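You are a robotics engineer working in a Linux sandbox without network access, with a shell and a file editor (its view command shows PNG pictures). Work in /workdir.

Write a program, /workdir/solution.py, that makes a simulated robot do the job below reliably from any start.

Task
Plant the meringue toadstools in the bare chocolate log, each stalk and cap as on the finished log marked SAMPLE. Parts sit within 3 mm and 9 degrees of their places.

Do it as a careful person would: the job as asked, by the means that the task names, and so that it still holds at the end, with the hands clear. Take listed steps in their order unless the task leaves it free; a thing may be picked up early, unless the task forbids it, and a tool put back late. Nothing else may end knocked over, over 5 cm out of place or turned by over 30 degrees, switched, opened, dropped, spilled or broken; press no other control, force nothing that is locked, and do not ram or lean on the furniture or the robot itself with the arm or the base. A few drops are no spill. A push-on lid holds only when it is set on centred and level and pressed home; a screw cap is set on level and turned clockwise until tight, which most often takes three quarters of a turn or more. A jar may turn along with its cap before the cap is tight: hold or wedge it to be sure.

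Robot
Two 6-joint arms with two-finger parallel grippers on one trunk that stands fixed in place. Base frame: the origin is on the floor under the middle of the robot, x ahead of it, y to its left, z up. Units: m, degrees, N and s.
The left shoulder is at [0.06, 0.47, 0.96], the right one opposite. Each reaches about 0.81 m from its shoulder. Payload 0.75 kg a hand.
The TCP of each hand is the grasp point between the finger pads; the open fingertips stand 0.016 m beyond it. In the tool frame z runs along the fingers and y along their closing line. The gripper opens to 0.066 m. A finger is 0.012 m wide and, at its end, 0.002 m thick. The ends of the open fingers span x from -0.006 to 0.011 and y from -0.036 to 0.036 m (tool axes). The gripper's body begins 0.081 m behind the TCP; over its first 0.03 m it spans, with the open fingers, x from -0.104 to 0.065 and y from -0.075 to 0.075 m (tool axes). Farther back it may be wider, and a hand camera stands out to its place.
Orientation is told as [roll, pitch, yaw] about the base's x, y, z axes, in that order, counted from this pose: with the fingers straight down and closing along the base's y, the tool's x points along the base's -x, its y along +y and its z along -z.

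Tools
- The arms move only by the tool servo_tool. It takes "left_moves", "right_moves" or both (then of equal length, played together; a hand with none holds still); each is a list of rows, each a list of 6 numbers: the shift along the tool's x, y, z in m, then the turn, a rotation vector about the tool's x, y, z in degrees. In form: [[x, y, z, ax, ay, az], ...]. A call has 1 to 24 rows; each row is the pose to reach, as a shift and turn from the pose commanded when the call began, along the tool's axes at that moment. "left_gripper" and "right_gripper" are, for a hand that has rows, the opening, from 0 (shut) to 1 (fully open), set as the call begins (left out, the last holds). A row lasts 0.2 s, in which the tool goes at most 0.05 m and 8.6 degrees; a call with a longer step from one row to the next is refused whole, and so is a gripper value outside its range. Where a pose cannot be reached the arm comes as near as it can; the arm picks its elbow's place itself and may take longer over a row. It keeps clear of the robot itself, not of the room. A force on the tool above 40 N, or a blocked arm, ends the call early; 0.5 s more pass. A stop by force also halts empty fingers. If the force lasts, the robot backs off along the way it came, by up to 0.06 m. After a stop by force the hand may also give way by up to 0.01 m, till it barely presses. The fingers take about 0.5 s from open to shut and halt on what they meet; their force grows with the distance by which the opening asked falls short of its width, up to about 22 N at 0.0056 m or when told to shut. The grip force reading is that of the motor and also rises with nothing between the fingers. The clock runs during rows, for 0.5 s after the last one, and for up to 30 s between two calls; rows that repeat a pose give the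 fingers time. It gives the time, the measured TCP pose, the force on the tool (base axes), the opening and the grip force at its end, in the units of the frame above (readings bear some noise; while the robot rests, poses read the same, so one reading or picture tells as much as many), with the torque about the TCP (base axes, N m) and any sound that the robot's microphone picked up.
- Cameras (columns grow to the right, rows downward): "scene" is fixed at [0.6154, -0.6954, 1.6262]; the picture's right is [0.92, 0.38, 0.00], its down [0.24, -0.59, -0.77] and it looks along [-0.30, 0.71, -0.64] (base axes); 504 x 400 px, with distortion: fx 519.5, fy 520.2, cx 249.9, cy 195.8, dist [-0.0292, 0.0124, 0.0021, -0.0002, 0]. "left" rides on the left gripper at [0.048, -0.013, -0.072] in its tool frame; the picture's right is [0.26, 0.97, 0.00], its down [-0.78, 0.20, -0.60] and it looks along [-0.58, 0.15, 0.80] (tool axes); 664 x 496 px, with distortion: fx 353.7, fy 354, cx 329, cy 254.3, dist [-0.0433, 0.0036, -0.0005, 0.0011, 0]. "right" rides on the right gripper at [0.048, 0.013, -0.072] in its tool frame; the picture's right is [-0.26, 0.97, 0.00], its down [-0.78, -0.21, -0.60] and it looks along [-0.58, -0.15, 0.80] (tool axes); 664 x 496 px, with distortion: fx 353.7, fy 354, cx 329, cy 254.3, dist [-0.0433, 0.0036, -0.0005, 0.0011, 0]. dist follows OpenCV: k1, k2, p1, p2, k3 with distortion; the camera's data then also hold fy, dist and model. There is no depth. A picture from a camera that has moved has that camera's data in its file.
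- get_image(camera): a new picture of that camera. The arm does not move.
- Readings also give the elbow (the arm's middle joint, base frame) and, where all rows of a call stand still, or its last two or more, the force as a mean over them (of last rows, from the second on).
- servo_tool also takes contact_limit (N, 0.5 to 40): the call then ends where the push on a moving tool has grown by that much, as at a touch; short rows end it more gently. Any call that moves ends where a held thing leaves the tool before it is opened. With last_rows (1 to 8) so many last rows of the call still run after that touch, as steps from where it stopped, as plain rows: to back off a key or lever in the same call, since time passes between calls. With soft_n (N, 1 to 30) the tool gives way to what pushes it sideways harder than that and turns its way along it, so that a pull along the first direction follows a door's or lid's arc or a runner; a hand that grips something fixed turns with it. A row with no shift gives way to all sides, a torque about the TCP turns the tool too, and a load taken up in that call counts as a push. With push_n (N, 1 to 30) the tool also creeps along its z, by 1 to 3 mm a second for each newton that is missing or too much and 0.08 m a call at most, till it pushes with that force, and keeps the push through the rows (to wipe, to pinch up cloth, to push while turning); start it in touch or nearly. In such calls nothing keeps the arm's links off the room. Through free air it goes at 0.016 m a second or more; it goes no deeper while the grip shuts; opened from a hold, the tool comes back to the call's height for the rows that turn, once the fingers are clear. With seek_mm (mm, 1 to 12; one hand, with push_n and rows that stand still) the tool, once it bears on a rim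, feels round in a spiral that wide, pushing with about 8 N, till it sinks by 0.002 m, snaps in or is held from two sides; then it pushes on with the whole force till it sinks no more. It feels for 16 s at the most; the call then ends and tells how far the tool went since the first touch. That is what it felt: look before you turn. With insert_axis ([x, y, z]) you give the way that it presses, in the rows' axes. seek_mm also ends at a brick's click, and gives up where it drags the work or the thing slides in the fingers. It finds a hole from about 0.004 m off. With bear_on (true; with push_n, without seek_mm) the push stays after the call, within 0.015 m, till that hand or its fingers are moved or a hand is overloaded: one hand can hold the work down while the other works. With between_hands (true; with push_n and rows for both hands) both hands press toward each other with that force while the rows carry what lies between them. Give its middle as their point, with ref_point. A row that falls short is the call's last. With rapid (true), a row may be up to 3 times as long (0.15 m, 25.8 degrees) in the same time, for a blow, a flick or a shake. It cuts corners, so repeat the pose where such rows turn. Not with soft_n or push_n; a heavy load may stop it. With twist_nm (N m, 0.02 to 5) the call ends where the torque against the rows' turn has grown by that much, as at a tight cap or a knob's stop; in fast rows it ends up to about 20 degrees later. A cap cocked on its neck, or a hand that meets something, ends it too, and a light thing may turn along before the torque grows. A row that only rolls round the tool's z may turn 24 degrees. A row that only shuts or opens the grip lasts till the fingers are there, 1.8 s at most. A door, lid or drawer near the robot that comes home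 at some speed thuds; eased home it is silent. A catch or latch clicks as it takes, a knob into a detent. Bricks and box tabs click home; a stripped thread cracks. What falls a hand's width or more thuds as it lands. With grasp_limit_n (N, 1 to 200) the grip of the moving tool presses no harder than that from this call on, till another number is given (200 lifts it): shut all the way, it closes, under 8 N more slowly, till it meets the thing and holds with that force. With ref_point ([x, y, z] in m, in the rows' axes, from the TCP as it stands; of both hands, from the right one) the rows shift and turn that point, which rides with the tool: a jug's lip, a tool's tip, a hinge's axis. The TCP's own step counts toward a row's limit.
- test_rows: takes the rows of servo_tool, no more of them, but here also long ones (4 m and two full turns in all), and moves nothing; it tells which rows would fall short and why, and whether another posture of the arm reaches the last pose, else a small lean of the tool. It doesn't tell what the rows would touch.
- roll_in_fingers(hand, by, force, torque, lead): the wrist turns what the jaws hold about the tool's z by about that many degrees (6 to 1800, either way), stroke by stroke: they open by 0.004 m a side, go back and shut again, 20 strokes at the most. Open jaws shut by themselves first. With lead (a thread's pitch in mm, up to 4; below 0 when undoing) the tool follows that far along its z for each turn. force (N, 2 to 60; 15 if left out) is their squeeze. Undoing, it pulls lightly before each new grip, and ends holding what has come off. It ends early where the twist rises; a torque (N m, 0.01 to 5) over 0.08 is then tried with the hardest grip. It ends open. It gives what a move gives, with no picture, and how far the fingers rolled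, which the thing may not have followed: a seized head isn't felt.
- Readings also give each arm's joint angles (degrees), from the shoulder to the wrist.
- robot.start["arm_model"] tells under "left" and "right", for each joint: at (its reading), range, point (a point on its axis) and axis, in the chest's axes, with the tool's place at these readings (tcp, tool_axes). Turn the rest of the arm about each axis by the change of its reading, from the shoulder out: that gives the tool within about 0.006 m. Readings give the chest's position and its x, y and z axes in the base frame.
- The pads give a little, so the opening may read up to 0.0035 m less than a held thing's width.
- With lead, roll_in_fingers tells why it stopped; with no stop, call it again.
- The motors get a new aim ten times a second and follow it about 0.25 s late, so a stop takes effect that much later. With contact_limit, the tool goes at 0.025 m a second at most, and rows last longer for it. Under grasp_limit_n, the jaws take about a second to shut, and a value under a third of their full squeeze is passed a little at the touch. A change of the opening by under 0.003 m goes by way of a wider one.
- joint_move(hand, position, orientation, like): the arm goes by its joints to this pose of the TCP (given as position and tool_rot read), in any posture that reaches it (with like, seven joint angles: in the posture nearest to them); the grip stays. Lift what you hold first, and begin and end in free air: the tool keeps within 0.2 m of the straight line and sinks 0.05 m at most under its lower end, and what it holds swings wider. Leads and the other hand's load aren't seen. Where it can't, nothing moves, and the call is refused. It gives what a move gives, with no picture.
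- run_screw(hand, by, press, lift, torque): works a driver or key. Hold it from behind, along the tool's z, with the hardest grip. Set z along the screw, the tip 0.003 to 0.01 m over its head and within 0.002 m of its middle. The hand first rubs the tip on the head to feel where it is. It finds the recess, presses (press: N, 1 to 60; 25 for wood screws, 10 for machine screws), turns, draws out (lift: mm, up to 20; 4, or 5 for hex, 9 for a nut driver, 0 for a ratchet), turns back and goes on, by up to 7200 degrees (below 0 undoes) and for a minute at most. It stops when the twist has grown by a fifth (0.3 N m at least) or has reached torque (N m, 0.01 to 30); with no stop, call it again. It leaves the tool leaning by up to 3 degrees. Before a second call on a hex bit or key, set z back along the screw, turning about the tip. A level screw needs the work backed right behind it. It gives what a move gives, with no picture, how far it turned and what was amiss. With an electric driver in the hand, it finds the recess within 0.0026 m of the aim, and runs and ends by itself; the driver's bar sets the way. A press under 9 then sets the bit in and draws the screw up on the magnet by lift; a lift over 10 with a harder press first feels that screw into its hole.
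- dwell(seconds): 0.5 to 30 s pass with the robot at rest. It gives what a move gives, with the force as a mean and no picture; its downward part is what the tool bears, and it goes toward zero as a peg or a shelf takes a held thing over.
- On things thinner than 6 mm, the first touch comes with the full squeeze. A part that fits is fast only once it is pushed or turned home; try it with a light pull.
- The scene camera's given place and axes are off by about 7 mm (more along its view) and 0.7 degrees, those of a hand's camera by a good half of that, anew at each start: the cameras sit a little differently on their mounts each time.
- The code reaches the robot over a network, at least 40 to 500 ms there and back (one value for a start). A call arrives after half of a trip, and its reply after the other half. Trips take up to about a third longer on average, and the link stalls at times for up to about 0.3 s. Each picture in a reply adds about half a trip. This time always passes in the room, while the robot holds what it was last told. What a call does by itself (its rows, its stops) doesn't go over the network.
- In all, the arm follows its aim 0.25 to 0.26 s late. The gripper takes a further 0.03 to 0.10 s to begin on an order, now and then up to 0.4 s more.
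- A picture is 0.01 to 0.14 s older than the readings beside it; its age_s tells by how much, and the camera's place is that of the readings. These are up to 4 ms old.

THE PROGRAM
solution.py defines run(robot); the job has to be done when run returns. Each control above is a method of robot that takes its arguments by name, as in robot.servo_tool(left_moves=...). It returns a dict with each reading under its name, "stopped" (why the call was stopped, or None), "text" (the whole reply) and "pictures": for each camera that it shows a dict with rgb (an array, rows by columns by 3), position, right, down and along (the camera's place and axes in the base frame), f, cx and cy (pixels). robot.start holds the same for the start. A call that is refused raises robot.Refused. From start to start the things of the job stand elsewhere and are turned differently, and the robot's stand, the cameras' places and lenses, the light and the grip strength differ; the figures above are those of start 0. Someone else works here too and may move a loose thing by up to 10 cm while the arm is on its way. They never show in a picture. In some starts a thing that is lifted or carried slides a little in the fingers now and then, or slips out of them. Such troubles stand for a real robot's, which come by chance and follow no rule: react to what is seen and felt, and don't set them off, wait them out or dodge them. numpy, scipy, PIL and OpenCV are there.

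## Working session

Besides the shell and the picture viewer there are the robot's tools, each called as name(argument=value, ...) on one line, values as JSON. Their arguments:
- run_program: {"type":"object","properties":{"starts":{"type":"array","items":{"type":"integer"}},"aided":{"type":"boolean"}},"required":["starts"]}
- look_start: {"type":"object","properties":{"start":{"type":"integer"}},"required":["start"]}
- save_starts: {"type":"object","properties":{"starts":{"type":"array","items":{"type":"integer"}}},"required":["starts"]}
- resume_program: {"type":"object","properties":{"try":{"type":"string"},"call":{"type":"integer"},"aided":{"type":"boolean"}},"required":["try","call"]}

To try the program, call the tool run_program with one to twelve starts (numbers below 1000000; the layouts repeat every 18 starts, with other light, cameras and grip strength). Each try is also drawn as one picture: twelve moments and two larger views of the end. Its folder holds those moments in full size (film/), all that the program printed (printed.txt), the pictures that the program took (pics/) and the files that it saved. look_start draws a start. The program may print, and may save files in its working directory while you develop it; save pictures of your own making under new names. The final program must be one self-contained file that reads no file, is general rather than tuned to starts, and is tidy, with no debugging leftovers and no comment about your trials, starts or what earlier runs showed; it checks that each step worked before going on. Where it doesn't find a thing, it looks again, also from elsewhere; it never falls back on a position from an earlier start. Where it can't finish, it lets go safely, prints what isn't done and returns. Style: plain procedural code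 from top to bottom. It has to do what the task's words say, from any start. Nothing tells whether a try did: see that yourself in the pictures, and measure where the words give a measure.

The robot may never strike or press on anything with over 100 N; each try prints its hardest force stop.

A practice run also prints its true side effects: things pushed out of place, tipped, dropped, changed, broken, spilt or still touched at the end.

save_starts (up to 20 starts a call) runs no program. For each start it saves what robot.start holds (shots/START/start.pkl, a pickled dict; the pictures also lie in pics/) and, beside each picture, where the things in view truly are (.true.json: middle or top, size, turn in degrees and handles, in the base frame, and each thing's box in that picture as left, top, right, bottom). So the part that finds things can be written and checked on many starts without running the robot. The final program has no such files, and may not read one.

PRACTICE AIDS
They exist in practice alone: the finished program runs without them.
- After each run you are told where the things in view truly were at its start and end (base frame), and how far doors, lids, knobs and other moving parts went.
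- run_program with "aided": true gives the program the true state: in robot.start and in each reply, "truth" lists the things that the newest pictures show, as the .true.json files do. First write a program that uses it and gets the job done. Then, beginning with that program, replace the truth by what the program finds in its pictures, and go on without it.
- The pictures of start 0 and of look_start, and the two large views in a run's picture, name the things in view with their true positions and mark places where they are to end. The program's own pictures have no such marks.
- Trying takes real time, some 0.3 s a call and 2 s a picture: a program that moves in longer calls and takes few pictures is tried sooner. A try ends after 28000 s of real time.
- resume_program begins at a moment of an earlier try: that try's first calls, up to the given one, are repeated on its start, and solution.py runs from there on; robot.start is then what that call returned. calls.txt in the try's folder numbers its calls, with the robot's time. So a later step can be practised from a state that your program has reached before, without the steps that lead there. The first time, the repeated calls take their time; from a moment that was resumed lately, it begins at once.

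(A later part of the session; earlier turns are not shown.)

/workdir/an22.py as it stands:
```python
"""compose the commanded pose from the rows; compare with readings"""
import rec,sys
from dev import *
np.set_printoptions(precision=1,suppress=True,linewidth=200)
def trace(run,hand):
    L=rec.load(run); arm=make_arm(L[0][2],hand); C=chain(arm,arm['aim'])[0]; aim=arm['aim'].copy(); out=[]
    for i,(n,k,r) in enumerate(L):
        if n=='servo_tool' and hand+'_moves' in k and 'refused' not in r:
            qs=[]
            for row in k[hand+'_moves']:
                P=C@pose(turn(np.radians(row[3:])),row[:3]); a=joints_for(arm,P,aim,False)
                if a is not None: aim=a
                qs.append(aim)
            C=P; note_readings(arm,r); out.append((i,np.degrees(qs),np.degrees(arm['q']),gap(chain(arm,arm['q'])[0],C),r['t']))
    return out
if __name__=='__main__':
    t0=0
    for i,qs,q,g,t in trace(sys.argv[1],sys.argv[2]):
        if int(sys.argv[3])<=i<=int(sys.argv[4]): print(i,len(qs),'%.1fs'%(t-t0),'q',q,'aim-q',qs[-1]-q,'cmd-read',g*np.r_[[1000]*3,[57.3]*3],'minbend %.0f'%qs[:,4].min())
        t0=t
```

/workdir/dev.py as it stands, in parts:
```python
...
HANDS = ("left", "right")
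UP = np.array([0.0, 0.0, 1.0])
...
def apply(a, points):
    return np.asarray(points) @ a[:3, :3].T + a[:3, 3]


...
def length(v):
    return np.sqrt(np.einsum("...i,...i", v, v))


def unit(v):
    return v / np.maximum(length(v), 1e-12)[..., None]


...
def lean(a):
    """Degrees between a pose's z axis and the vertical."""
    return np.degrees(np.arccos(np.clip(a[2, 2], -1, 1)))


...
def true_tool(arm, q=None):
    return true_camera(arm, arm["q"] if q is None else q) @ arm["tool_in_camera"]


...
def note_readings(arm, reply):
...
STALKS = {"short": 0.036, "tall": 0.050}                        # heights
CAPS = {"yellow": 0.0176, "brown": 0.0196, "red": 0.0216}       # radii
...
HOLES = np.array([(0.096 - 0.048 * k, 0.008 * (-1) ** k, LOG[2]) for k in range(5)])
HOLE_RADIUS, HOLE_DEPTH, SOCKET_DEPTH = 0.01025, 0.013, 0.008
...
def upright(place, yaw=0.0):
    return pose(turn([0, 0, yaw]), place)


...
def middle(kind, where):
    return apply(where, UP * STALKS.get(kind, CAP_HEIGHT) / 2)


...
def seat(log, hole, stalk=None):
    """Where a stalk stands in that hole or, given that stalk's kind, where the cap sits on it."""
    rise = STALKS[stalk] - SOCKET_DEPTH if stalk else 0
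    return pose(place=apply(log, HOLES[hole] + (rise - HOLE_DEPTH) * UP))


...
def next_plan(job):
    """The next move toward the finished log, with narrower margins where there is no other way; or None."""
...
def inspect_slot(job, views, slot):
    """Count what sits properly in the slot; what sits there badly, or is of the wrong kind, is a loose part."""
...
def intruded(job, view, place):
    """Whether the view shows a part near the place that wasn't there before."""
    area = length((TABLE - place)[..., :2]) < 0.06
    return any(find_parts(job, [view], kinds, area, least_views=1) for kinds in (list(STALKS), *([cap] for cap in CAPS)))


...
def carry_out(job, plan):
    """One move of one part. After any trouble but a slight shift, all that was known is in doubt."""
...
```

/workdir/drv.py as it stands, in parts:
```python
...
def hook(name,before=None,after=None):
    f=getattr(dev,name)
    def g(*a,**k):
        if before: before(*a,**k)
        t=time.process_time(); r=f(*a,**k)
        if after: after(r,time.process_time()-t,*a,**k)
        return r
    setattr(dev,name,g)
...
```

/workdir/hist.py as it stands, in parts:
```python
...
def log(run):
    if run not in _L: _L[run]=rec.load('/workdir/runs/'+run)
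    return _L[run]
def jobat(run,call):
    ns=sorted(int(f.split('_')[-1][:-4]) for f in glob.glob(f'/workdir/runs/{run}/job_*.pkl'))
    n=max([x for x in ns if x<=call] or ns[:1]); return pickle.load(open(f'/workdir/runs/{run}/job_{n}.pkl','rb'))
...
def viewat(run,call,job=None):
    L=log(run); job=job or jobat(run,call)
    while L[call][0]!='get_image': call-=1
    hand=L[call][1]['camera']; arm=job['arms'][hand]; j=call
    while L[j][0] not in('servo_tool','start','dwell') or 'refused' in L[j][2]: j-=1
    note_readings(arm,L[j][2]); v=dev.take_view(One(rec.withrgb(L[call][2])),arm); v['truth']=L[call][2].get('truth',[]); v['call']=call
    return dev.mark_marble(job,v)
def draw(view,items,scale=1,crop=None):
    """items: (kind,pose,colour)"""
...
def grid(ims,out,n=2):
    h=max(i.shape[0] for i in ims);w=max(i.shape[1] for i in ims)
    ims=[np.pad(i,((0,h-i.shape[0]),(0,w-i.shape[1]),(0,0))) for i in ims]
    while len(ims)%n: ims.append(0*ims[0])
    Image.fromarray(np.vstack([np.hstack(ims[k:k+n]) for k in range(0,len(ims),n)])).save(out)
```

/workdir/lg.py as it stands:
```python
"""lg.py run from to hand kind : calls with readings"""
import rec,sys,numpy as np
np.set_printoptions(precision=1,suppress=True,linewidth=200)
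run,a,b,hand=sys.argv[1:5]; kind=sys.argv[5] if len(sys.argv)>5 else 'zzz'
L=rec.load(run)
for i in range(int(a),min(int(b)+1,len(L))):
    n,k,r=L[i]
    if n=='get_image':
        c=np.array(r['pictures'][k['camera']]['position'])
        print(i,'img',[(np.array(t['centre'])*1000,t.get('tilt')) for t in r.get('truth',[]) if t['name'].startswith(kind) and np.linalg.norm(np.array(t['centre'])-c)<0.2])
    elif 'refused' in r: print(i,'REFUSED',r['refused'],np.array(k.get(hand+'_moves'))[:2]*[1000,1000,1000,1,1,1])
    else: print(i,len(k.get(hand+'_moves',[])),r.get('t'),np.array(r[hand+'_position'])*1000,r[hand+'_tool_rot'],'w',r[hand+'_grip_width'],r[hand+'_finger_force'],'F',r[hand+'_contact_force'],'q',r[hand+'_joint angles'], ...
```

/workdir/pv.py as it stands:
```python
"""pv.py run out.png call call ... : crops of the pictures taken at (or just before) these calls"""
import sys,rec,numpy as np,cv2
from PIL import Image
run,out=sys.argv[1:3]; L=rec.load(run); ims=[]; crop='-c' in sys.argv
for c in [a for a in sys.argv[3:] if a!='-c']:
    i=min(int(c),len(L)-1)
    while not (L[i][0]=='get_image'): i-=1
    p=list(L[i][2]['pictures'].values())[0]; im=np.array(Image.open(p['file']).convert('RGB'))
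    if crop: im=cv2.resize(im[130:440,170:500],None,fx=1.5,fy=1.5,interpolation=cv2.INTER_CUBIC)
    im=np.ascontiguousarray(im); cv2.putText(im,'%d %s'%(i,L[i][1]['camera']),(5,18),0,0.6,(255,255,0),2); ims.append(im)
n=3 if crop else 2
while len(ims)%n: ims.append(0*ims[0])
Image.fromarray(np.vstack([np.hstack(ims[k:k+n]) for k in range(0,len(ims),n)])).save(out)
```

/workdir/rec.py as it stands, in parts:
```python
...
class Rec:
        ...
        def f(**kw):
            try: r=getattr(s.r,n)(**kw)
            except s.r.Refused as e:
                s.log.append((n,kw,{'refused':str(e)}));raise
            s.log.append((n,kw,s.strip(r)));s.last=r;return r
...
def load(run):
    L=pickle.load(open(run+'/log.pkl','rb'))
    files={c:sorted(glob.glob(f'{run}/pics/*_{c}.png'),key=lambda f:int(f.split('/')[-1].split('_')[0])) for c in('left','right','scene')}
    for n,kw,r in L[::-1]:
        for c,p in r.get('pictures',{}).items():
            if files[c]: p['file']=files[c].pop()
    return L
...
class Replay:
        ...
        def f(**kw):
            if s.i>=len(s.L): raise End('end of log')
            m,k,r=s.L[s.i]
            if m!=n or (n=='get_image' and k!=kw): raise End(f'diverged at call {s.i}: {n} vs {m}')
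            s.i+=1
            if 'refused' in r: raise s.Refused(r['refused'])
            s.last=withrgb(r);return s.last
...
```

```bash
cd /workdir; grep -v "settle True\|intruded False\|   part" runs/014_start10/debug.txt | awk -F'[][ ]' '$2>=110 && $2<=302' | grep -A16 "PLAN tall.*hole 2\|PLAN brown\|lean [89][0-9] ->" | cut -c1-140 | head -70; python3 pv.py runs/014_start10 v/a.png 389 391 457 470 518 566 -c
```

```text
[122 t=286] PLAN tall at [309.3  -3.3 933. ] lean 0 -> hole 2 by right cost 0.5 ease 0 tilt 30 open 32 (0s)
[125 t=294]   refit[pick] tall [ 0.7 -0.1 -0.6] lean 0.1 score 1.50
[127 t=298]   refit[pick] tall [ 0.6  0.6 -1.1] lean 0.2 score 1.61
[131 t=308]   pick None open 15.8
[133 t=313]   in_hand [-3.5 -0.1 -1.6  0.8  0.3 -0.5] open 15.7 (0.8s)
[133 t=313]   bring: it slid in the fingers
[135 t=317]   in_hand [-3.6 -0.1 -2.   0.6  1.8 -0.4] open 15.7 (0.8s)
[135 t=317]   goal [-1.  -0.5  0.2] (0.1s)
[137 t=321]   in_hand [-3.5 -0.1 -1.6  0.7  0.6 -0.4] open 15.7 (0.8s)
[137 t=321]   goal [-1.  -0.3  0.2] (0.1s)
[142 t=330]   in_hand [-0.2  0.1 -0.3 -0.4 -0.   0.2] open 15.9 (0.7s)
[142 t=330]   lodged None [ 0.5  1.2  1.7  1.9 -0.2  0. ]
[145 t=336]   refit[confirm] tall [0.2 0.6 0. ] lean 0.6 score 1.26
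[145 t=336]   confirm True
[145 t=336] PLAN tall at [241.1  24.5 907.4] lean 94 -> hole 4 by left cost 2.2 ease 0 tilt 39 open 32 (0s)
[151 t=357]   refit[pick] tall [-0.5 -0.4  0.1] lean 94.5 score 1.73
[153 t=363]   refit[pick] tall [-0.3  0.5  0.5] lean 93.2 score 1.80
[158 t=375]   pick None open 15.2
[161 t=386]   in_hand [ 0.6 -0.  -0.2 -0.1 -0.4  0.1] open 15.2 (0.1s)
[161 t=386]   goal [-0.6  0.   0.3] (0.0s)
[163 t=390]   in_hand [ 0.6 -0.  -0.2 -0.1 -0.4  0.2] open 15.2 (0.1s)
[163 t=390]   goal [-0.7  0.2  0.2] (0.1s)
[167 t=397]   in_hand [-0.2  0.1  0.1 -0.2  0.3  0.3] open 15.2 (0.7s)
[167 t=397]   lodged None [ 0.5  0.5 -0.1  0.4  0.7  0. ]
[170 t=404]   refit[confirm] tall [ 0.3  0.2 -0.5] lean 0.7 score 1.71
[170 t=404]   confirm True
[170 t=404] PLAN red at [ 353.4 -264.3  917.2] lean 0 -> hole 1 by right cost 0.7 ease 0 tilt 25 open 57 (1s)
[175 t=421]   refit[pick] red [ 0.2 -0.4  0.7] lean 0.1 score 1.68
[177 t=427]   refit[pick] red [-0.3  0.1  0.1] lean 0.1 score 1.78
[181 t=436]   pick None open 40.8
[183 t=442]   in_hand [-2.   0.1 -0.4  0.1 -1.9 -0. ] open 40.3 (0.1s)
--
[267 t=613] PLAN brown at [371.5 151.7 909.6] lean 0 -> hole 2 by right cost 2.0 ease 0 tilt 45 open 53 (0s)
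[273 t=632]   refit[pick] brown [-1.2 -2.9  0.5] lean 0.1 score 1.63
[275 t=638]   refit[pick] brown [ 0.7  0.9 -0.8] lean 0.2 score 1.57
[279 t=647]   pick None open 36.9
[281 t=653]   in_hand [-1.8  0.1 -0.2  0.   1.9 -0. ] open 36.9 (0.1s)
[281 t=653]   refit[locate_goal] tall [3.5 4.3 0. ] lean 0.2 score 1.12
[281 t=653]   goal [3.5 4.2 0. ] (0.0s)
[283 t=656]   in_hand [-1.7 -0.  -0.2  0.3  2.  -0.3] open 36.9 (0.1s)
[283 t=656]   refit[locate_goal] tall [4.4 5.  0.2] lean 0.4 score 1.18
[283 t=656]   goal None (0.1s)
[283 t=656]   bring: things have been moved
[286 t=668]   in_hand [-1.7 -0.  -0.3  0.2  3.1 -0.2] open 36.9 (0.6s)
[286 t=668]   goal [0. 0. 0.] (1.3s)
[288 t=674]   in_hand [-2.2  0.2  0.9 -0.3  3.6  0.3] open 36.9 (0.6s)
[288 t=674]   goal [0. 0. 0.] (0.0s)
[297 t=690]   lodged None [ 0.4 -0.2  1.1 -0.1 -0.2  0. ]
[300 t=697]   refit[confirm] brown [ 0.4  0.4 -0.2] lean 0.0 score 1.55
```

View /workdir/v/a.png

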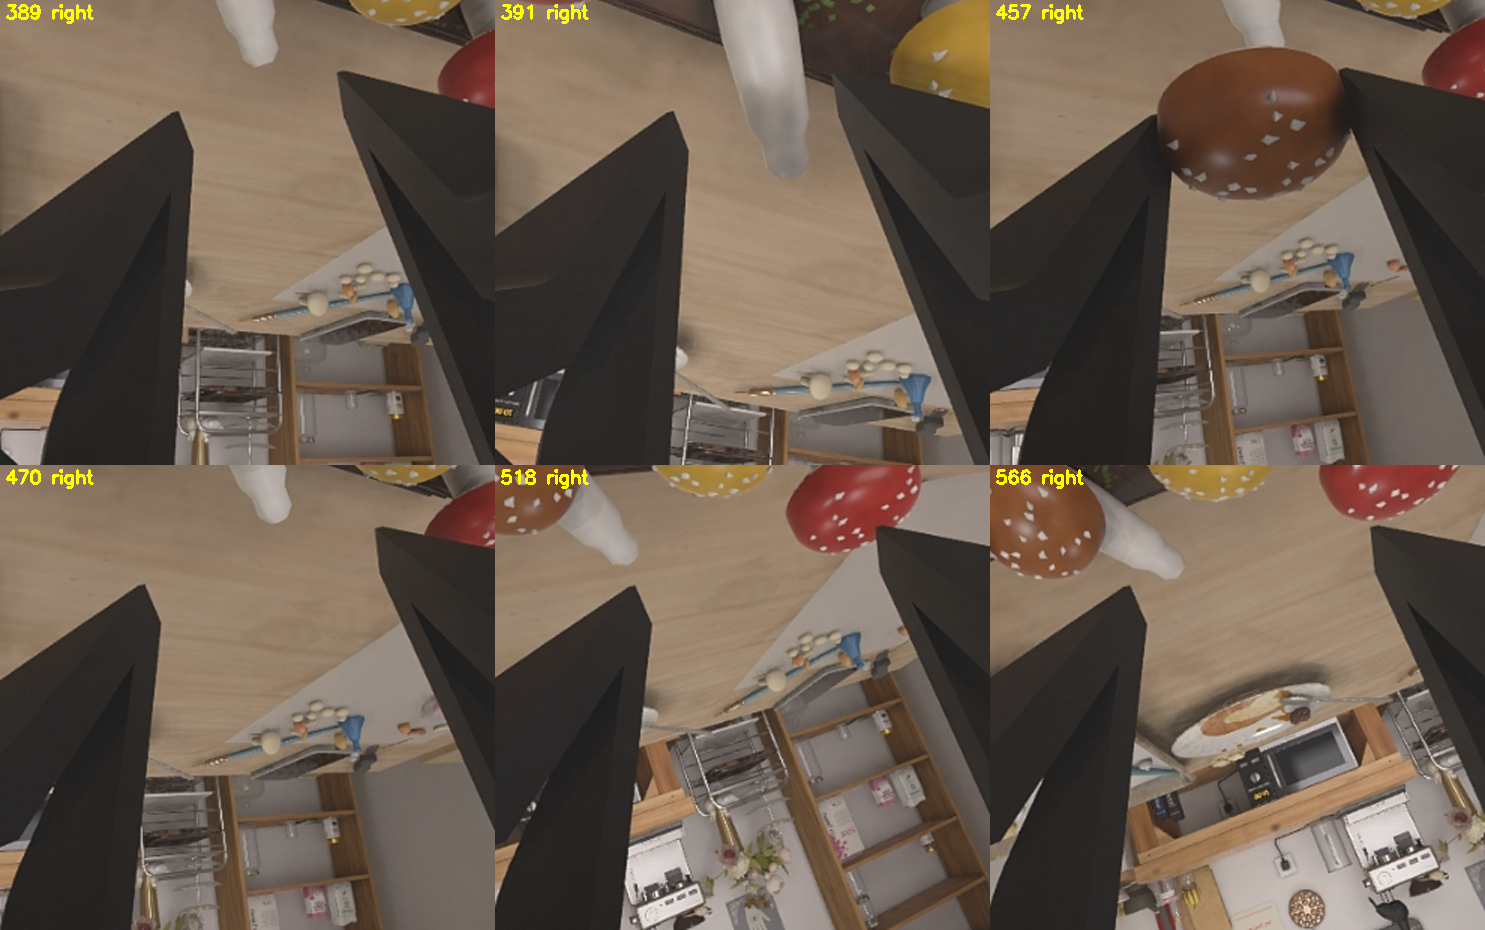

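```bash
cd /workdir; (timeout 170 python3 -u an20.py runs/014_start10 > v/an20_10.txt 2>&1); cut -c1-150 v/an20_4.txt | sed -n 3,32p; echo; awk '$1<=170' v/an20_10.txt | cut -c1-150;  python3 lg.py runs/014_start10 126 145 right tall | cut -c1-150
```

```text
48     pick short left fit-true [ 0.6  3.  -1. ] true [431.  39. 909.] 90
50     pick short left fit-true [ 0.4  3.1 -0.6] true [431.  39. 909.] 90
56 short left gripped-true [ 0.4  1.4 -2.2] fit-true [ 0.6  1.8 -1.7] lean g 91.9 fit 90.0 true 90
58 short left gripped-true [ 0.2  2.  -1.6] fit-true [ 0.5  2.4 -1.5] lean g 93.7 fit 91.9 true 92
64     confirm short left fit-true [ 0.3  1.8 -0.8] true [307.  80. 917.] 90
67     pick short left fit-true [-0.1  1.8 -0.5] true [307.  80. 917.] 90
69     pick short left fit-true [-0.1  1.8 -0.5] true [307.  80. 917.] 90
82 short left gripped-true [ 1.4  5.1 -1.2] fit-true [ 1.5  4.9 -0.5] lean g 0.3 fit 0.6 true 0
84 short left gripped-true [ 1.6  4.8 -0.7] fit-true [ 1.9  4.3 -0. ] lean g 0.7 fit 0.5 true 1
93 short left gripped-true [ 2.6  3.5 -4. ] fit-true [ 3.6  2.  -0.3] lean g 0.2 fit 1.7 true 4
short stalk: it didn't go in
96 short left gripped-true [ 2.1  3.3 -4.8] fit-true [ 2.3  3.  -0.8] lean g 2.2 fit 1.1 true 3
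98 short left gripped-true [ 2.   3.6 -4.5] fit-true [ 2.6  3.  -0.6] lean g 3.4 fit 1.3 true 2
103 short left gripped-true [ 2.4  3.  -7.5] fit-true [ 3.   2.9 -3.3] lean g 3.8 fit 4.0 true 1
106     confirm short left fit-true [ 2.3  3.8 -0.4] true [528. -56. 940.] 0
112     pick short right fit-true [ 2.1  3.3 -0.5] true [432. -20. 909.] 90
114     pick short right fit-true [1.8 3.3 0.5] true [432. -20. 909.] 90
120 short right gripped-true [ 4.5  3.8 -1.1] fit-true [ 5.2  3.5 -0.6] lean g 92.0 fit 90.0 true 91
122 short right gripped-true [ 4.4  3.5 -1.4] fit-true [ 5.1  3.2 -1. ] lean g 94.1 fit 92.2 true 93
134     confirm short right fit-true [ 5.4  3.2 -0.8] true [ 422. -272.  909.] 90
137     pick short right fit-true [ 5.2  3.  -0.6] true [ 422. -272.  909.] 90
139     pick short right fit-true [ 5.5  2.9 -0. ] true [ 422. -272.  909.] 90
151 short right gripped-true [1.8 4.9 2.5] fit-true [2.4 4.7 0.4] lean g 3.8 fit 2.7 true 2
153 short right gripped-true [1.4 5.3 2. ] fit-true [1.8 5.3 0.1] lean g 5.4 fit 5.7 true 4
165 short right gripped-true [1.8 4.9 1.9] fit-true [ 3.1  4.9 -0.1] lean g 2.3 fit 8.1 true 3
short stalk: it didn't go in
168 short right gripped-true [1.5 4.6 1.9] fit-true [1.3 4.7 0.2] lean g 5.2 fit 4.2 true 4
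170 short right gripped-true [1.5 5.2 2.3] fit-true [2.5 5.3 0.2] lean g 0.9 fit 6.0 true 2
182 short right gripped-true [1.5 4.4 2.3] fit-true [2.2 4.4 0. ] lean g 5.9 fit 9.2 true 7
185     confirm short right fit-true [2.8 4.4 0.2] true [ 574. -140.  940.] 0

47     pick short right fit-true [-1.  -1.3  1. ] true [ 484. -338.  918.] 0
49     pick short right fit-true [-0.5 -1.2  0.2] true [ 484. -338.  918.] 0
55 short right gripped-true [-1.5 -1.  -0.7] fit-true [-1.  -0.7  0.2] lean g 0.6 fit 1.1 true 0
57 short right gripped-true [-1.5 -1.2 -1.1] fit-true [-1.1 -0.9 -0.3] lean g 1.4 fit 0.1 true 1
67 short right gripped-true [-1.3 -1.1 -1.3] fit-true [-0.7 -0.9 -0.4] lean g 1.5 fit 0.6 true 1
70     confirm short right fit-true [-1.5 -2.1  1. ] true [ 525. -122.  940.] 0
73     pick short right fit-true [-1.3 -1.6 -0.2] true [398.  15. 926.] 0
75     pick short right fit-true [-0.8 -1.1 -0.8] true [398.  15. 926.] 0
84 short right gripped-true [-2.9 -1.8 -0.7] fit-true [-2.5 -1.6  0.3] lean g 0.3 fit 0.8 true 1
86 short right gripped-true [-2.2 -2.1 -0.5] fit-true [-1.8 -1.8  0.5] lean g 0.5 fit 0.3 true 1
96 short right gripped-true [-2.5 -2.  -0.7] fit-true [-2.1 -1.7  0.1] lean g 0.8 fit 0.8 true 5
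99     confirm short right fit-true [-1.  -1.7  0.6] true [526. -26. 940.] 0
102     pick tall right fit-true [-1.4 -1.5 -0.4] true [ 292. -339.  925.] 0
104     pick tall right fit-true [-1.4 -1.5 -0.4] true [ 292. -339.  925.] 0
112 tall right gripped-true [-1.8 -1.6 -0.5] fit-true [-1.3 -1.3  0.4] lean g 0.1 fit 1.6 true 1
114 tall right gripped-true [-1.8 -2.  -0.2] fit-true [-1.3 -1.8  0.7] lean g 1.3 fit 0.4 true 1
119 tall right gripped-true [-1.5 -1.6 -0.9] fit-true [-1.  -1.3 -0.2] lean g 1.5 fit 0.4 true 1
122     confirm tall right fit-true [-2.6 -2.3  1.5] true [ 542. -170.  947.] 0
125     pick tall right fit-true [-1.  -1.4 -0.6] true [311.  -2. 933.] 0
127     pick tall right fit-true [-0.4 -0.8 -1.8] true [311.  -2. 933.] 0
133 tall right gripped-true [-2.5 -2.4 -3.8] fit-true [-0.7 -1.  -0.7] lean g 0.4 fit 0.6 true 0
135 tall right gripped-true [-3.2 -2.5 -2.9] fit-true [-1.7 -1.1  0.6] lean g 1.0 fit 2.0 true 0
137 tall right gripped-true [-2.1 -1.8 -3.5] fit-true [-0.7 -0.3 -0.2] lean g 1.9 fit 1.1 true 2
142 tall right gripped-true [-6.7 -7.1 -6.2] fit-true [-6.8 -6.9 -5.7] lean g 1.8 fit 2.0 true 22
145     confirm tall right fit-true [-8.9 -9.  -3.8] true [550. -66. 952.] 40
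151     pick tall left fit-true [-2.4 -0.9 -0.4] true [243.  25. 908.] 94
153     pick tall left fit-true [-2.7 -0.4  0. ] true [243.  25. 908.] 94
161 tall left gripped-true [-2.4 -0.3  1. ] fit-true [-2.9 -0.3  0.7] lean g 0.6 fit 0.5 true 2
163 tall left gripped-true [-2.4 -1.   1.4] fit-true [-2.8 -0.9  1.1] lean g 0.7 fit 0.2 true 2
167 tall left gripped-true [-2.2 -0.4  1.1] fit-true [-2.  -0.3  1.2] lean g 0.5 fit 0.8 true 2
170     confirm tall left fit-true [ 0.1 -1.3  0.7] true [541.  22. 947.] 0
126 img [(array([311.,  -2., 933.]), 0), (array([243.,  25., 908.]), 94)]
127 6 300.7 [310.2  -3.  946.2] [1.8, -30.5, 57.1] w 0.0321 0.1 F [0.8, 1.0, 3.7] q [62.1, 17.9, 0.0, 93.4, -1.2, 38.2, 5.3] 
128 4 302.3 [309.8  -2.7 944.4] [1.8, -30.5, 57.1] w 0.0321 0.0 F [0.3, 1.4, 3.7] q [62.1, 18.1, 0.0, 93.5, -1.3, 38.0, 5.3] 
129 5 305.3 [309.   -2.6 941.8] [1.8, -30.3, 57.1] w 0.0158 9.3 F [-0.2, -1.0, 3.6] q [62.3, 18.2, 0.0, 93.7, -1.4, 37.8, 5.5] 
130 9 307.9 [307.9  -2.4 967.8] [2.2, -30.1, 56.9] w 0.0158 9.6 F [-0.7, -0.8, -3.4] q [62.2, 16.6, 0.0, 90.9, -0.7, 42.4, 5.1] 
131 18 312.8 [ 530.8  -81.7 1013.9] [2.6, -30.7, 37.2] w 0.0157 9.5 F [-8.1, -5.8, -2.9] q [39.0, 31.7, 0.0, 57.9, 1.9, 59.7, 0.5] 
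132 img [(array([ 542., -170.,  947.]), 0), (array([ 533.,  -81., 1004.]), 0)]
133 11 317.0 [ 530.2  -88.  1010.9] [3.0, -30.5, 46.8] w 0.0157 9.8 F [5.4, 4.1, -0.6] q [36.4, 31.5, 0.0, 58.9, 9.5, 60.4, -13.8] 
134 img [(array([ 542., -170.,  947.]), 0), (array([ 532.,  -87., 1000.]), 0)]
135 10 321.1 [539.1 -78.1 985.2] [2.8, -32.4, 46.9] w 0.0157 9.5 F [11.7, 7.6, 1.3] q [36.7, 33.6, 0.0, 60.8, 10.1, 54.5, -14.7] 
136 img [(array([ 542., -170.,  947.]), 0), (array([540., -77., 975.]), 2)]
137 5 324.2 [539.  -77.9 981.5] [2.8, -32.1, 46.8] w 0.0157 9.8 F [-1.2, -2.3, 2.0] q [36.7, 33.9, 0.0, 60.9, 10.0, 54.3, -14.6] 
138 4 325.8 [538.3 -77.7 974.4] [2.9, -31.1, 46.7] w 0.0157 10.0 F [-8.7, -8.1, -2.7] q [36.8, 34.6, 0.0, 60.7, 9.8, 54.8, -14.3] 
139 6 327.8 [540.  -76.2 969.1] [3.0, -32.1, 46.3] w 0.0158 10.0 F [7.6, 4.6, 8.8] q [36.8, 34.7, 0.0, 62.0, 10.1, 52.5, -14.4] 
140 7 330.0 [540.2 -76.5 964.7] [2.7, -32.3, 46.6] w 0.0159 10.6 F [7.1, 7.0, 7.8] q [36.8, 34.6, 0.0, 62.9, 10.2, 51.4, -14.8] 
141 img [(array([ 542., -170.,  947.]), 0), (array([546., -70., 957.]), 22)]
142 5 333.1 [537.8 -78.7 957.6] [3.1, -31.0, 46.5] w 0.0258 0.1 F [0.2, 0.6, 2.2] q [36.7, 35.0, 0.0, 63.3, 10.3, 52.1, -14.9] 
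143 12 336.3 [532.3 -85.  994.7] [3.3, -30.0, 46.7] w 0.0258 0.1 F [11.0, 9.2, 2.9] q [36.5, 32.9, 0.0, 59.4, 9.7, 59.0, -14.0] 
144 img [(array([ 542., -170.,  947.]), 0), (array([550., -66., 952.]), 40)]
145 24 342.6 [ 285.1 -516.4 1168.1] [1.7, -1.4, 0.0] w 0.0258 0.2 F [5.8, -0.6, 3.5] q [-13.4, -21.4, 0.0, 90.5, 2.1, 110.0, -12.8] 
```

```bash
cd /workdir; for s in 0 2 5 8; do echo ==$s; grep -B1 "bring: it slid" runs/014_start$s/debug.txt | grep in_hand; done; python3 - <<'EOF'
import sys; sys.path.insert(0,'/workdir')
from hist import *
import glob
# hand motion during closing calls; true jumps of things
D=[]
for d in sorted(glob.glob('/workdir/runs/01[34]_*')):
    run=d.split('/')[-1]; L=log(run); last=None; out=[]
    for i,(n,k,r) in enumerate(L):
        if n=='servo_tool' and 'refused' not in r:
            if 'grasp_limit_n' in k:
                h=[x for x in HANDS if x+'_moves' in k][0]; m=(np.array(r[h+'_position'])-last[h+'_position'])*1000; out.append('%d:%.1f/%.1f'%(i,length(m[:2]),m[2]))
            last=r
    print(run,' '.join(out))
EOF
grep -A3 -B4 "pick things" runs/014_start0/debug.txt | cut -c1-130 | head -12; grep "part tall" runs/014_start0/debug.txt | cut -c1-100
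```

```text
==0
[57 t=155]   in_hand [ 2.5 -0.   3.1  1.4 -1.2 -0.4] open 13.3 (0.8s)
[213 t=540]   in_hand [-1.6 -0.3  2.   0.1 -2.5  0.2] open 15.7 (0.7s)
==2
[641 t=1670]   in_hand [ 1.6  0.2  3.4  0.7 -3.8 -0.2] open 33.3 (0.6s)
==5
[163 t=392]   in_hand [-3.5  0.2 -2.3  0.2  0.3 -0.1] open 15.3 (0.7s)
==8
[91 t=232]   in_hand [ 3.4 -0.1  1.9 -0.1  0.8  0.1] open 14.2 (0.7s)
013_start1 56:1.5/-2.7 79:1.3/-0.5 99:0.2/-1.1 126:0.4/-0.3 153:0.8/-1.6 177:0.7/0.2 250:1.2/-1.0 279:0.1/-1.2 311:0.7/1.1 333:0.6/-0.9
014_start0 53:0.4/1.4 82:0.5/2.0 107:0.2/-0.5 185:0.3/0.1 209:0.2/0.4 237:0.4/1.0 270:1.6/0.8 292:0.6/-0.7 316:1.1/0.3 347:0.4/-0.3 374:0.8/-0.6
014_start10 51:0.4/-0.7 80:0.9/0.7 107:0.3/0.0 129:0.8/-2.6 156:1.5/-0.1 179:0.4/-0.8 201:2.5/-1.1 221:2.1/-1.3 253:0.5/-2.0 277:0.7/-0.6 401:1.5/7.0 454:0.3/-0.8
014_start2 52:0.6/-1.0 220:1.2/0.2 295:0.2/-0.3 515:1.1/0.4 539:0.3/0.0 615:1.1/-0.3 637:1.5/2.6 663:1.2/-0.6 685:1.7/-0.2 710:0.2/0.0 738:0.2/1.6
014_start4 52:0.2/-1.0 77:0.7/1.9 116:0.9/-1.8 146:1.3/1.4 200:0.3/-0.7
014_start5 53:1.1/-0.9 86:0.3/1.5 109:0.3/-1.3 135:1.7/-1.4 159:1.3/-3.7 187:0.6/-1.1 207:0.9/-1.0 238:0.3/0.4 261:0.2/-0.5 286:1.8/0.7 307:1.2/-1.8
014_start8 53:0.3/-0.8 85:0.2/-0.2 115:0.8/-1.3
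[127 t=290]   confirm True
[127 t=290] PLAN tall at [ 440.1 -143.1  923.7] lean 0 -> hole 0 by right cost 1.1 ease 0 tilt 35 open 32 (0s)
[133 t=306]   refit[pick] tall [-0.2  0.3 -0.8] lean 0.1 score 1.73
[133 t=306]   intruded True (0.6s)
[133 t=306]   pick things have been moved open 32.3
[177 t=412]   refit[inspect_slot] short [ 0.2  0.6 -0.3] lean 0.6 score 1.83
[177 t=412]   refit[inspect_slot] tall [ 0.4 -1.9 -1.6] lean 4.7 score 1.21
[177 t=412]   refit[inspect_slot] short [ 0.1  0.3 -0. ] lean 0.7 score 1.83
[44 t=97]    part tall [ 440.1 -143.1  923.7] lean 0 score 1.79 float -0.8
[44 t=97]    part tall [433.2 -52.  907. ] lean 95 score 1.87 float -1.0
[44 t=97]    part tall [313.8  20.  932.8] lean 0 score 1.57 float -0.2
[177 t=412]    part tall [ 440.  -143.1  923.9] lean 0 score 1.86 float -0.3
[177 t=412]    part tall [433.1 -52.  907.2] lean 95 score 1.86 float -0.3
```

```bash
cd /workdir; cp dev.py dev014.py
cat > ev14.py <<'EOF'
"""replay the moves of old runs from their job pickles, and record the states"""
import sys,glob,pickle,copy,os
import dev014 as dev; sys.modules['dev']=dev
import rec,drv
from dev014 import *
for run in sys.argv[1:]:
    d='/workdir/runs/'+run; r=rec.Replay(d); drv.R[0]=r; EV=[]
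    if not hasattr(drv,'done'):
        drv.done=1
        cur={}
        def note(tag,**k): cur['EV'].append(dict(tag=tag,call=cur['r'].i-1,move=cur['n'],**copy.deepcopy(k)))
        drv.hook('in_hand',None,lambda res,dt,v,load:note('in_hand',res=res,load=load,who=sys._getframe(2).f_code.co_name))
        drv.hook('locate_goal',None,lambda res,dt,job,v,k,g:note('goal',res=res,kind=k,goal=g,n=len(v)))
        drv.hook('refit',None,lambda res,dt,views,kind,guess,*a:sys._getframe(2).f_code.co_name in('pick','confirm') and note(sys._getframe(2).f_code.co_name,res=res,kind=kind,guess=guess,n=len(views)))
    cur.update(EV=EV,r=r)
    for n in sorted(int(f.split('_')[-1][:-4]) for f in glob.glob(d+'/job_*.pkl')):
        job=pickle.load(open(f'{d}/job_{n}.pkl','rb')); job['robot']=r; r.i=n+1; cur['n']=n
        try:
            pl=dev.next_plan(job)
            if pl: dev.carry_out(job,pl)
        except (rec.End,r.Refused) as e: print(run,n,e)
    pickle.dump(EV,open(d+'/events.pkl','wb')); print(run,len(EV),flush=True)
EOF
export OMP_NUM_THREADS=1; (python3 ev14.py 013_start1 014_start0 014_start4 014_start5 > v/e1.txt 2>&1 &); timeout 550 python3 ev14.py 014_start2 014_start8 014_start10 2>&1 | grep start; grep start v/e1.txt
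```

```text
014_start2 97
014_start8 37
014_start10 100
013_start1 83
014_start0 90
```

```bash
cd /workdir; sleep 45; grep start v/e1.txt; cat > an24.py <<'EOF'
"""errors of the last look before insertion, in heading coordinates"""
from hist import *
import sys,os
def truelog(L,call):
    for i in range(call,-1,-1):
        for t in L[i][2].get('truth',[]):
            if t['name'].startswith('bare'): return t
def rows(run):
    L=log(run); EV=pickle.load(open(f'/workdir/runs/{run}/events.pkl','rb')); out=[]
    for a,b in zip(EV,EV[1:]):
        if a['tag']=='in_hand' and b['tag']=='goal' and b['n']==2 and b['res'] is not None and b['goal']['slot'] and a['res'] is not None:
            job=jobat(run,a['call']); v=viewat(run,a['call'],job); k=b['kind']; slot=b['goal']['slot']
            tool=v['camera']@v['arm']['tool_in_camera']; e=middle(k,tool@a['res'])
            near=lambda kind,p:min((t for t in v['truth'] if t['name'].startswith(kind+' toad')),key=lambda t:length(t['centre']-p))
            t=near(k,e); de=e-t['centre']; dg0=middle(k,tool@a['load']['gripped'])-t['centre']
            if k in STALKS:
                tl=truelog(L,a['call']); P=upright(np.array(tl['centre'])*[1,1,0]+[0,0,.9],np.radians(tl['turn']))
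                hole=min((apply(P@upright([0,0,0],y),HOLES[slot['hole']]) for y in (0,np.pi)),key=lambda h:length(h-b['res'][:3,3]))
                dg=b['res'][:3,3]+(HOLE_DEPTH-.0015)*UP-hole; ds=b['goal']['pose'][:3,3]+(HOLE_DEPTH-.0015)*UP-hole
            else:
                s=near(slot['stalk'],b['res'][:3,3]); top=np.array(s['centre'])+(STALKS[slot['stalk']]/2-SOCKET_DEPTH+.0015)*UP
                dg=b['res'][:3,3]-top; ds=b['goal']['pose'][:3,3]-top
            h=unit(v['camera'][:3,2]*[1,1,0]); h=unit((e-v['camera'][:3,3])*[1,1,0]); B=np.array([h,np.cross(UP,h),UP])
            out.append((run,a['call'],k,v['arm']['hand'][0],np.degrees(np.arccos(-tool[2,2])),B@(de-dg)*1000,B@(dg-ds)*1000,lean(tool@a['res']),t.get('tilt')))
    return out
if __name__=='__main__':
    A=sum((rows(r) for r in sys.argv[1:]),[])
    for grp in (STALKS,CAPS):
        S=[x for x in A if x[2] in grp]
        if grp is STALKS:
            for x in S: print('%-12s %3d %-6s %s tilt %2.0f  part-goal err %s  goal-survey %s lean %.1f/%s'%x)
        E=np.array([x[5] for x in S]); print('mean',E.mean(0),'sd',E.std(0),'max',np.abs(E).max(0),'goal-survey',np.mean([x[6] for x in S],0),np.std([x[6] for x in S],0))
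EOF
python3 -c "
import sys; sys.path.insert(0,'/workdir')
from hist import *
print([t for t in log('013_start1')[0][2]['truth'] if t['name'].startswith('bare')])"; python3 an24.py 013_start1 014_start0 014_start2 014_start4 014_start5 014_start8 014_start10
```

```text
013_start1 83
014_start0 90
014_start4 42
014_start5 88
[{'name': 'bare chocolate log', 'centre': [0.49, 0.01, 0.918], 'size': [0.28, 0.11, 0.036], 'yaw': -90.0, 'tilt': 0, 'foot_top_z': [0.9, 0.936]}]Traceback (most recent call last):
  File "/workdir/an24.py", line 27, in <module>
    A=sum((rows(r) for r in sys.argv[1:]),[])
  File "/workdir/an24.py", line 27, in <genexpr>
    A=sum((rows(r) for r in sys.argv[1:]),[])
           ~~~~^^^
  File "/workdir/an24.py", line 17, in rows
    tl=truelog(L,a['call']); P=upright(np.array(tl['centre'])*[1,1,0]+[0,0,.9],np.radians(tl['turn']))
                                                                                          ~~^^^^^^^^
KeyError: 'turn'
```

```bash
cd /workdir; sed -i "s/tl\['turn'\]/tl['yaw']/" an24.py; python3 an24.py 013_start1 014_start0 014_start2 014_start4 014_start5 014_start8 014_start10
```

```text
013_start1    63 short  l tilt 27  part-goal err [ 0.6  0.2 -1.2]  goal-survey [1.4 0.2 0.4] lean 1.6/2
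013_start1    84 short  l tilt 39  part-goal err [-0.4  0.3 -0.5]  goal-survey [1.3 0.8 0.1] lean 0.4/0
013_start1   104 tall   l tilt 21  part-goal err [ 0.3 -0.7 -1.4]  goal-survey [1.2 0.  0.9] lean 0.1/1
013_start1   131 tall   r tilt 24  part-goal err [-1.4 -0.1 -0.8]  goal-survey [ 1.6  0.3 -0.2] lean 0.3/1
013_start1   158 tall   l tilt 35  part-goal err [-0.5 -0.  -0.9]  goal-survey [ 1.5  0.5 -0. ] lean 0.2/0
014_start0    60 short  l tilt 14  part-goal err [-1.5  0.2  0.8]  goal-survey [ 1.1 -0.2 -0.3] lean 0.7/0
014_start0    87 short  l tilt 41  part-goal err [ 0.5 -0.1 -0.6]  goal-survey [ 0.9  0.4 -0.7] lean 0.6/1
014_start0   112 tall   l tilt 15  part-goal err [ 1.3 -0.4 -1.2]  goal-survey [ 1.4  0.3 -0.2] lean 0.6/0
014_start0   190 tall   r tilt 42  part-goal err [-0.2 -0.5 -0.7]  goal-survey [0.8 0.6 0.2] lean 0.2/2
014_start0   243 tall   l tilt 54  part-goal err [ 0.6 -0.1 -1.7]  goal-survey [-0.5 -0.4  0.1] lean 1.5/1
014_start2    57 short  l tilt 21  part-goal err [ 0.6 -0.3 -0.8]  goal-survey [-1.  -0.4  0.5] lean 0.0/1
014_start2   225 short  l tilt 40  part-goal err [ 1.  -0.5 -1. ]  goal-survey [-0.2 -0.7  0.2] lean 0.3/1
014_start2   301 tall   r tilt 51  part-goal err [ 0.3 -0.1 -0.7]  goal-survey [-1.4 -0.5  1.3] lean 3.8/5
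014_start2   520 tall   l tilt 40  part-goal err [-0.3 -0.3 -0.7]  goal-survey [-0.  -0.8  0.7] lean 2.0/1
014_start2   620 tall   l tilt 26  part-goal err [ 0.5  0.3 -1.4]  goal-survey [-1.1 -0.1  0.1] lean 0.3/1
014_start4    83 short  l tilt 54  part-goal err [-1.7 -0.1  0.2]  goal-survey [ 1.5 -0.6 -0.2] lean 0.5/1
014_start4    97 short  l tilt 52  part-goal err [ 0.  -0.3 -0.5]  goal-survey [ 1.3 -0.7 -0.1] lean 1.3/2
014_start4   152 short  r tilt 60  part-goal err [-1.6  0.1 -0.7]  goal-survey [-0.  -0.1  0.6] lean 5.7/4
014_start4   169 short  r tilt 55  part-goal err [-0.6  0.3 -0.5]  goal-survey [-0.3  0.1  0.4] lean 6.0/2
014_start5    58 short  r tilt 26  part-goal err [ 0.3 -0.9 -0.8]  goal-survey [-0.2  0.5 -0.1] lean 0.4/1
014_start5   115 short  l tilt 50  part-goal err [-0.1 -0.1 -1. ]  goal-survey [-0.2  0.1  0.4] lean 0.2/3
014_start5   140 tall   r tilt 25  part-goal err [-0.9  0.2 -0.3]  goal-survey [-0.1  0.6 -0.4] lean 0.4/0
014_start5   166 tall   l tilt 30  part-goal err [ 0.6  0.3 -1.9]  goal-survey [-0.2  0.3  1.5] lean 1.0/1
014_start5   192 tall   r tilt 35  part-goal err [ 1.5 -0.7 -2.1]  goal-survey [-0.8  0.7 -0.2] lean 1.1/1
014_start8    58 short  l tilt 36  part-goal err [ 0.3  0.8 -1.1]  goal-survey [-0.7  0.1  0.7] lean 0.3/1
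014_start8   120 short  l tilt 40  part-goal err [ 0.2  0.8 -1. ]  goal-survey [-0.4 -0.3  0.5] lean 0.6/1
014_start10   56 short  r tilt 21  part-goal err [ 0.9  0.3 -1.9]  goal-survey [-0.6  0.2  0.4] lean 0.1/1
014_start10   85 short  r tilt 36  part-goal err [ 0.6  0.2 -1.3]  goal-survey [-1.2 -0.1  0.6] lean 0.3/1
014_start10  113 tall   r tilt 21  part-goal err [ 0.6  0.  -1.6]  goal-survey [-0.9 -0.1  1. ] lean 0.4/1
014_start10  136 tall   r tilt 32  part-goal err [ 2.2  0.1 -1.7]  goal-survey [-1.   0.5  0.2] lean 1.1/2
014_start10  162 tall   l tilt 54  part-goal err [-0.9  0.5 -0.3]  goal-survey [-0.8  0.1  0.2] lean 0.2/2
mean [ 0.1 -0.  -0.9] sd [0.9 0.4 0.6] max [2.2 0.9 2.1] goal-survey [0.1 0.  0.3] [1.  0.4 0.5]
mean [ 0.8  0.2 -0.4] sd [2.4 0.6 1.4] max [11.1  2.4  4.3] goal-survey [-0.6  0.2 -0.2] [0.8 0.5 0.2]
```

```bash
cd /workdir; cat > an25.py <<'EOF'
from an22 import *
import glob
from hist import log
X=[]
for d in sorted(glob.glob('/workdir/runs/01[34]_*')):
    if 'start4' in d: continue
    L=rec.load(d)
    for h in HANDS:
        T=trace(d,h)
        for a,b in zip(T,T[1:]):
            k=L[b[0]][1]
            if h+'_gripper' in k and b[0]==a[0]+1:
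                X.append((np.r_[a[1][-1]-a[2]],b[2]-a[2],b[4]-a[4],a[2],d[-7:],h,b[0],'grasp_limit_n' in k))
np.set_printoptions(precision=2)
for j in (0,1,2,3,4):
    e=np.array([x[0][j] for x in X]); dq=np.array([x[1][j] for x in X]); o=np.argsort(e)
    print('joint',j); 
    for part in np.array_split(o,10): print('   aim-q %.2f..%.2f  dq mean %.3f sd %.3f  dt %.1f'%(e[part].min(),e[part].max(),dq[part].mean(),dq[part].std(),np.mean([X[p][2] for p in part])))
EOF
python3 an25.py | head -36
```

```text
joint 0
   aim-q -0.26..-0.09  dq mean -0.054 sd 0.079  dt 2.4
   aim-q -0.08..-0.06  dq mean -0.010 sd 0.056  dt 2.4
   aim-q -0.05..-0.01  dq mean -0.014 sd 0.045  dt 2.0
   aim-q -0.01..0.02  dq mean 0.003 sd 0.035  dt 2.3
   aim-q 0.02..0.05  dq mean 0.019 sd 0.035  dt 2.2
   aim-q 0.05..0.07  dq mean 0.018 sd 0.053  dt 2.2
   aim-q 0.07..0.11  dq mean 0.012 sd 0.062  dt 2.1
   aim-q 0.12..0.16  dq mean 0.058 sd 0.067  dt 2.0
   aim-q 0.16..0.23  dq mean 0.059 sd 0.061  dt 2.1
   aim-q 0.24..0.61  dq mean 0.057 sd 0.074  dt 2.1
joint 1
   aim-q -5.02..-1.41  dq mean -0.208 sd 0.424  dt 2.5
   aim-q -1.34..0.09  dq mean 0.007 sd 0.072  dt 2.1
   aim-q 0.09..0.19  dq mean 0.049 sd 0.050  dt 2.0
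   aim-q 0.21..0.31  dq mean 0.027 sd 0.046  dt 2.0
   aim-q 0.33..0.42  dq mean 0.038 sd 0.040  dt 2.1
   aim-q 0.42..0.50  dq mean 0.028 sd 0.036  dt 2.3
   aim-q 0.51..0.59  dq mean 0.076 sd 0.102  dt 2.2
   aim-q 0.60..0.71  dq mean 0.098 sd 0.096  dt 2.2
   aim-q 0.72..0.79  dq mean 0.073 sd 0.084  dt 2.2
   aim-q 0.80..1.07  dq mean 0.074 sd 0.073  dt 2.5
joint 2
   aim-q -0.89..-0.24  dq mean -0.129 sd 0.124  dt 2.2
   aim-q -0.24..-0.07  dq mean -0.006 sd 0.116  dt 2.2
   aim-q -0.03..0.08  dq mean 0.092 sd 0.067  dt 2.1
   aim-q 0.08..0.15  dq mean 0.031 sd 0.098  dt 2.1
   aim-q 0.16..0.22  dq mean 0.090 sd 0.072  dt 2.3
   aim-q 0.22..0.28  dq mean 0.078 sd 0.145  dt 2.1
   aim-q 0.29..0.36  dq mean 0.110 sd 0.124  dt 2.3
   aim-q 0.36..0.41  dq mean 0.068 sd 0.090  dt 2.2
   aim-q 0.42..0.55  dq mean 0.106 sd 0.098  dt 2.3
   aim-q 0.56..7.70  dq mean 0.337 sd 0.581  dt 2.2
joint 3
   aim-q -1.70..-0.60  dq mean -0.120 sd 0.212  dt 2.6
   aim-q -0.57..-0.37  dq mean -0.055 sd 0.232  dt 2.2
```

```bash
cd /workdir; cat > an26.py <<'EOF'
"""where the held part is (by the readings) against its target, over the last calls before release"""
from hist import *
import sys
A=[]
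for run in sys.argv[1:]:
    L=log(run); EV=pickle.load(open(f'/workdir/runs/{run}/events.pkl','rb'))
    for a,b,c in zip(EV,EV[1:],EV[2:]):
        if a['tag']=='in_hand' and b['tag']=='goal' and b['n']==2 and b['res'] is not None and b['goal']['slot'] and a['res'] is not None and c['tag']=='in_hand':
            if run=='014_start4' and a['call']>134: continue
            job=jobat(run,a['call']); hand=L[a['call']][1]['camera']; arm=job['arms'][hand]; M=[]
            for i in range(a['call']+1,c['call']):
                note_readings(arm,L[i][2]); T=true_tool(arm); h=unit(T[:3,2]*[1,1,0]-T[:3,0]*[1,1,0]); B=np.array([h,np.cross(UP,h),UP])
                M.append(B@((T@a['res'])[:3,3]-b['res'][:3,3])*1000-[0,0,b['goal']['depth']*1000])
            A.append((b['kind'] in STALKS,len(M)-3,M[0],M[-3],M[-2],M[-1]))
for st in (True,False):
    S=[x for x in A if x[0]==st]; print('stalks' if st else 'caps',len(S),'settle calls',np.mean([x[1] for x in S]))
    for k,n in ((2,'first'),(3,'settled'),(4,'down1'),(5,'down2')):
        E=np.array([x[k] for x in S]); print('  ',n,'mean',E.mean(0),'sd',E.std(0),'max',np.abs(E-[0,0,E[:,2].mean()]).max(0))
EOF
python3 an26.py 013_start1 014_start0 014_start2 014_start4 014_start5 014_start8 014_start10
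```

```text
stalks 29 settle calls 3.0
   first mean [ 0.1 -0.2  4.9] sd [0.9 0.8 1.6] max [3.4 2.9 4.9]
   settled mean [0.  0.1 4. ] sd [0.4 0.4 1. ] max [0.6 0.8 2. ]
   down1 mean [ 0.5  0.1 -2.8] sd [1.1 0.6 1.8] max [3.  1.2 3.9]
   down2 mean [  0.2   0.1 -10.9] sd [1.1 0.4 2.6] max [3.  1.  7.8]
caps 25 settle calls 3.0
   first mean [-0.2  0.1  4.8] sd [0.7 0.9 1.8] max [1.6 1.9 4.3]
   settled mean [-0.1 -0.   4.2] sd [0.3 0.3 0.9] max [0.6 0.6 1.7]
   down1 mean [ 0.1 -0.2 -3.7] sd [0.7 0.6 1.8] max [1.8 1.3 3.9]
   down2 mean [ 0.1 -0.3 -6.9] sd [0.5 0.5 1.2] max [1.1 1.2 3.1]
```

```bash
cd /workdir; python3 - <<'EOF'
from hist import *
ims=[]
for run,c in [('014_start10',136),('014_start10',141),('014_start10',144),('014_start10',113),('014_start10',118),('014_start10',121)]:
    job=jobat(run,c); v=viewat(run,c,job); hole=2 if c>130 else 0
    im=draw(v,[('tall',seat(job['log'],hole),(0,255,0))] if c in(144,121) else [],scale=2,crop=(190,0,440,300))
    ims.append(im)
grid(ims,'v/a.png',3)
EOF
```

```text
(no output)
```

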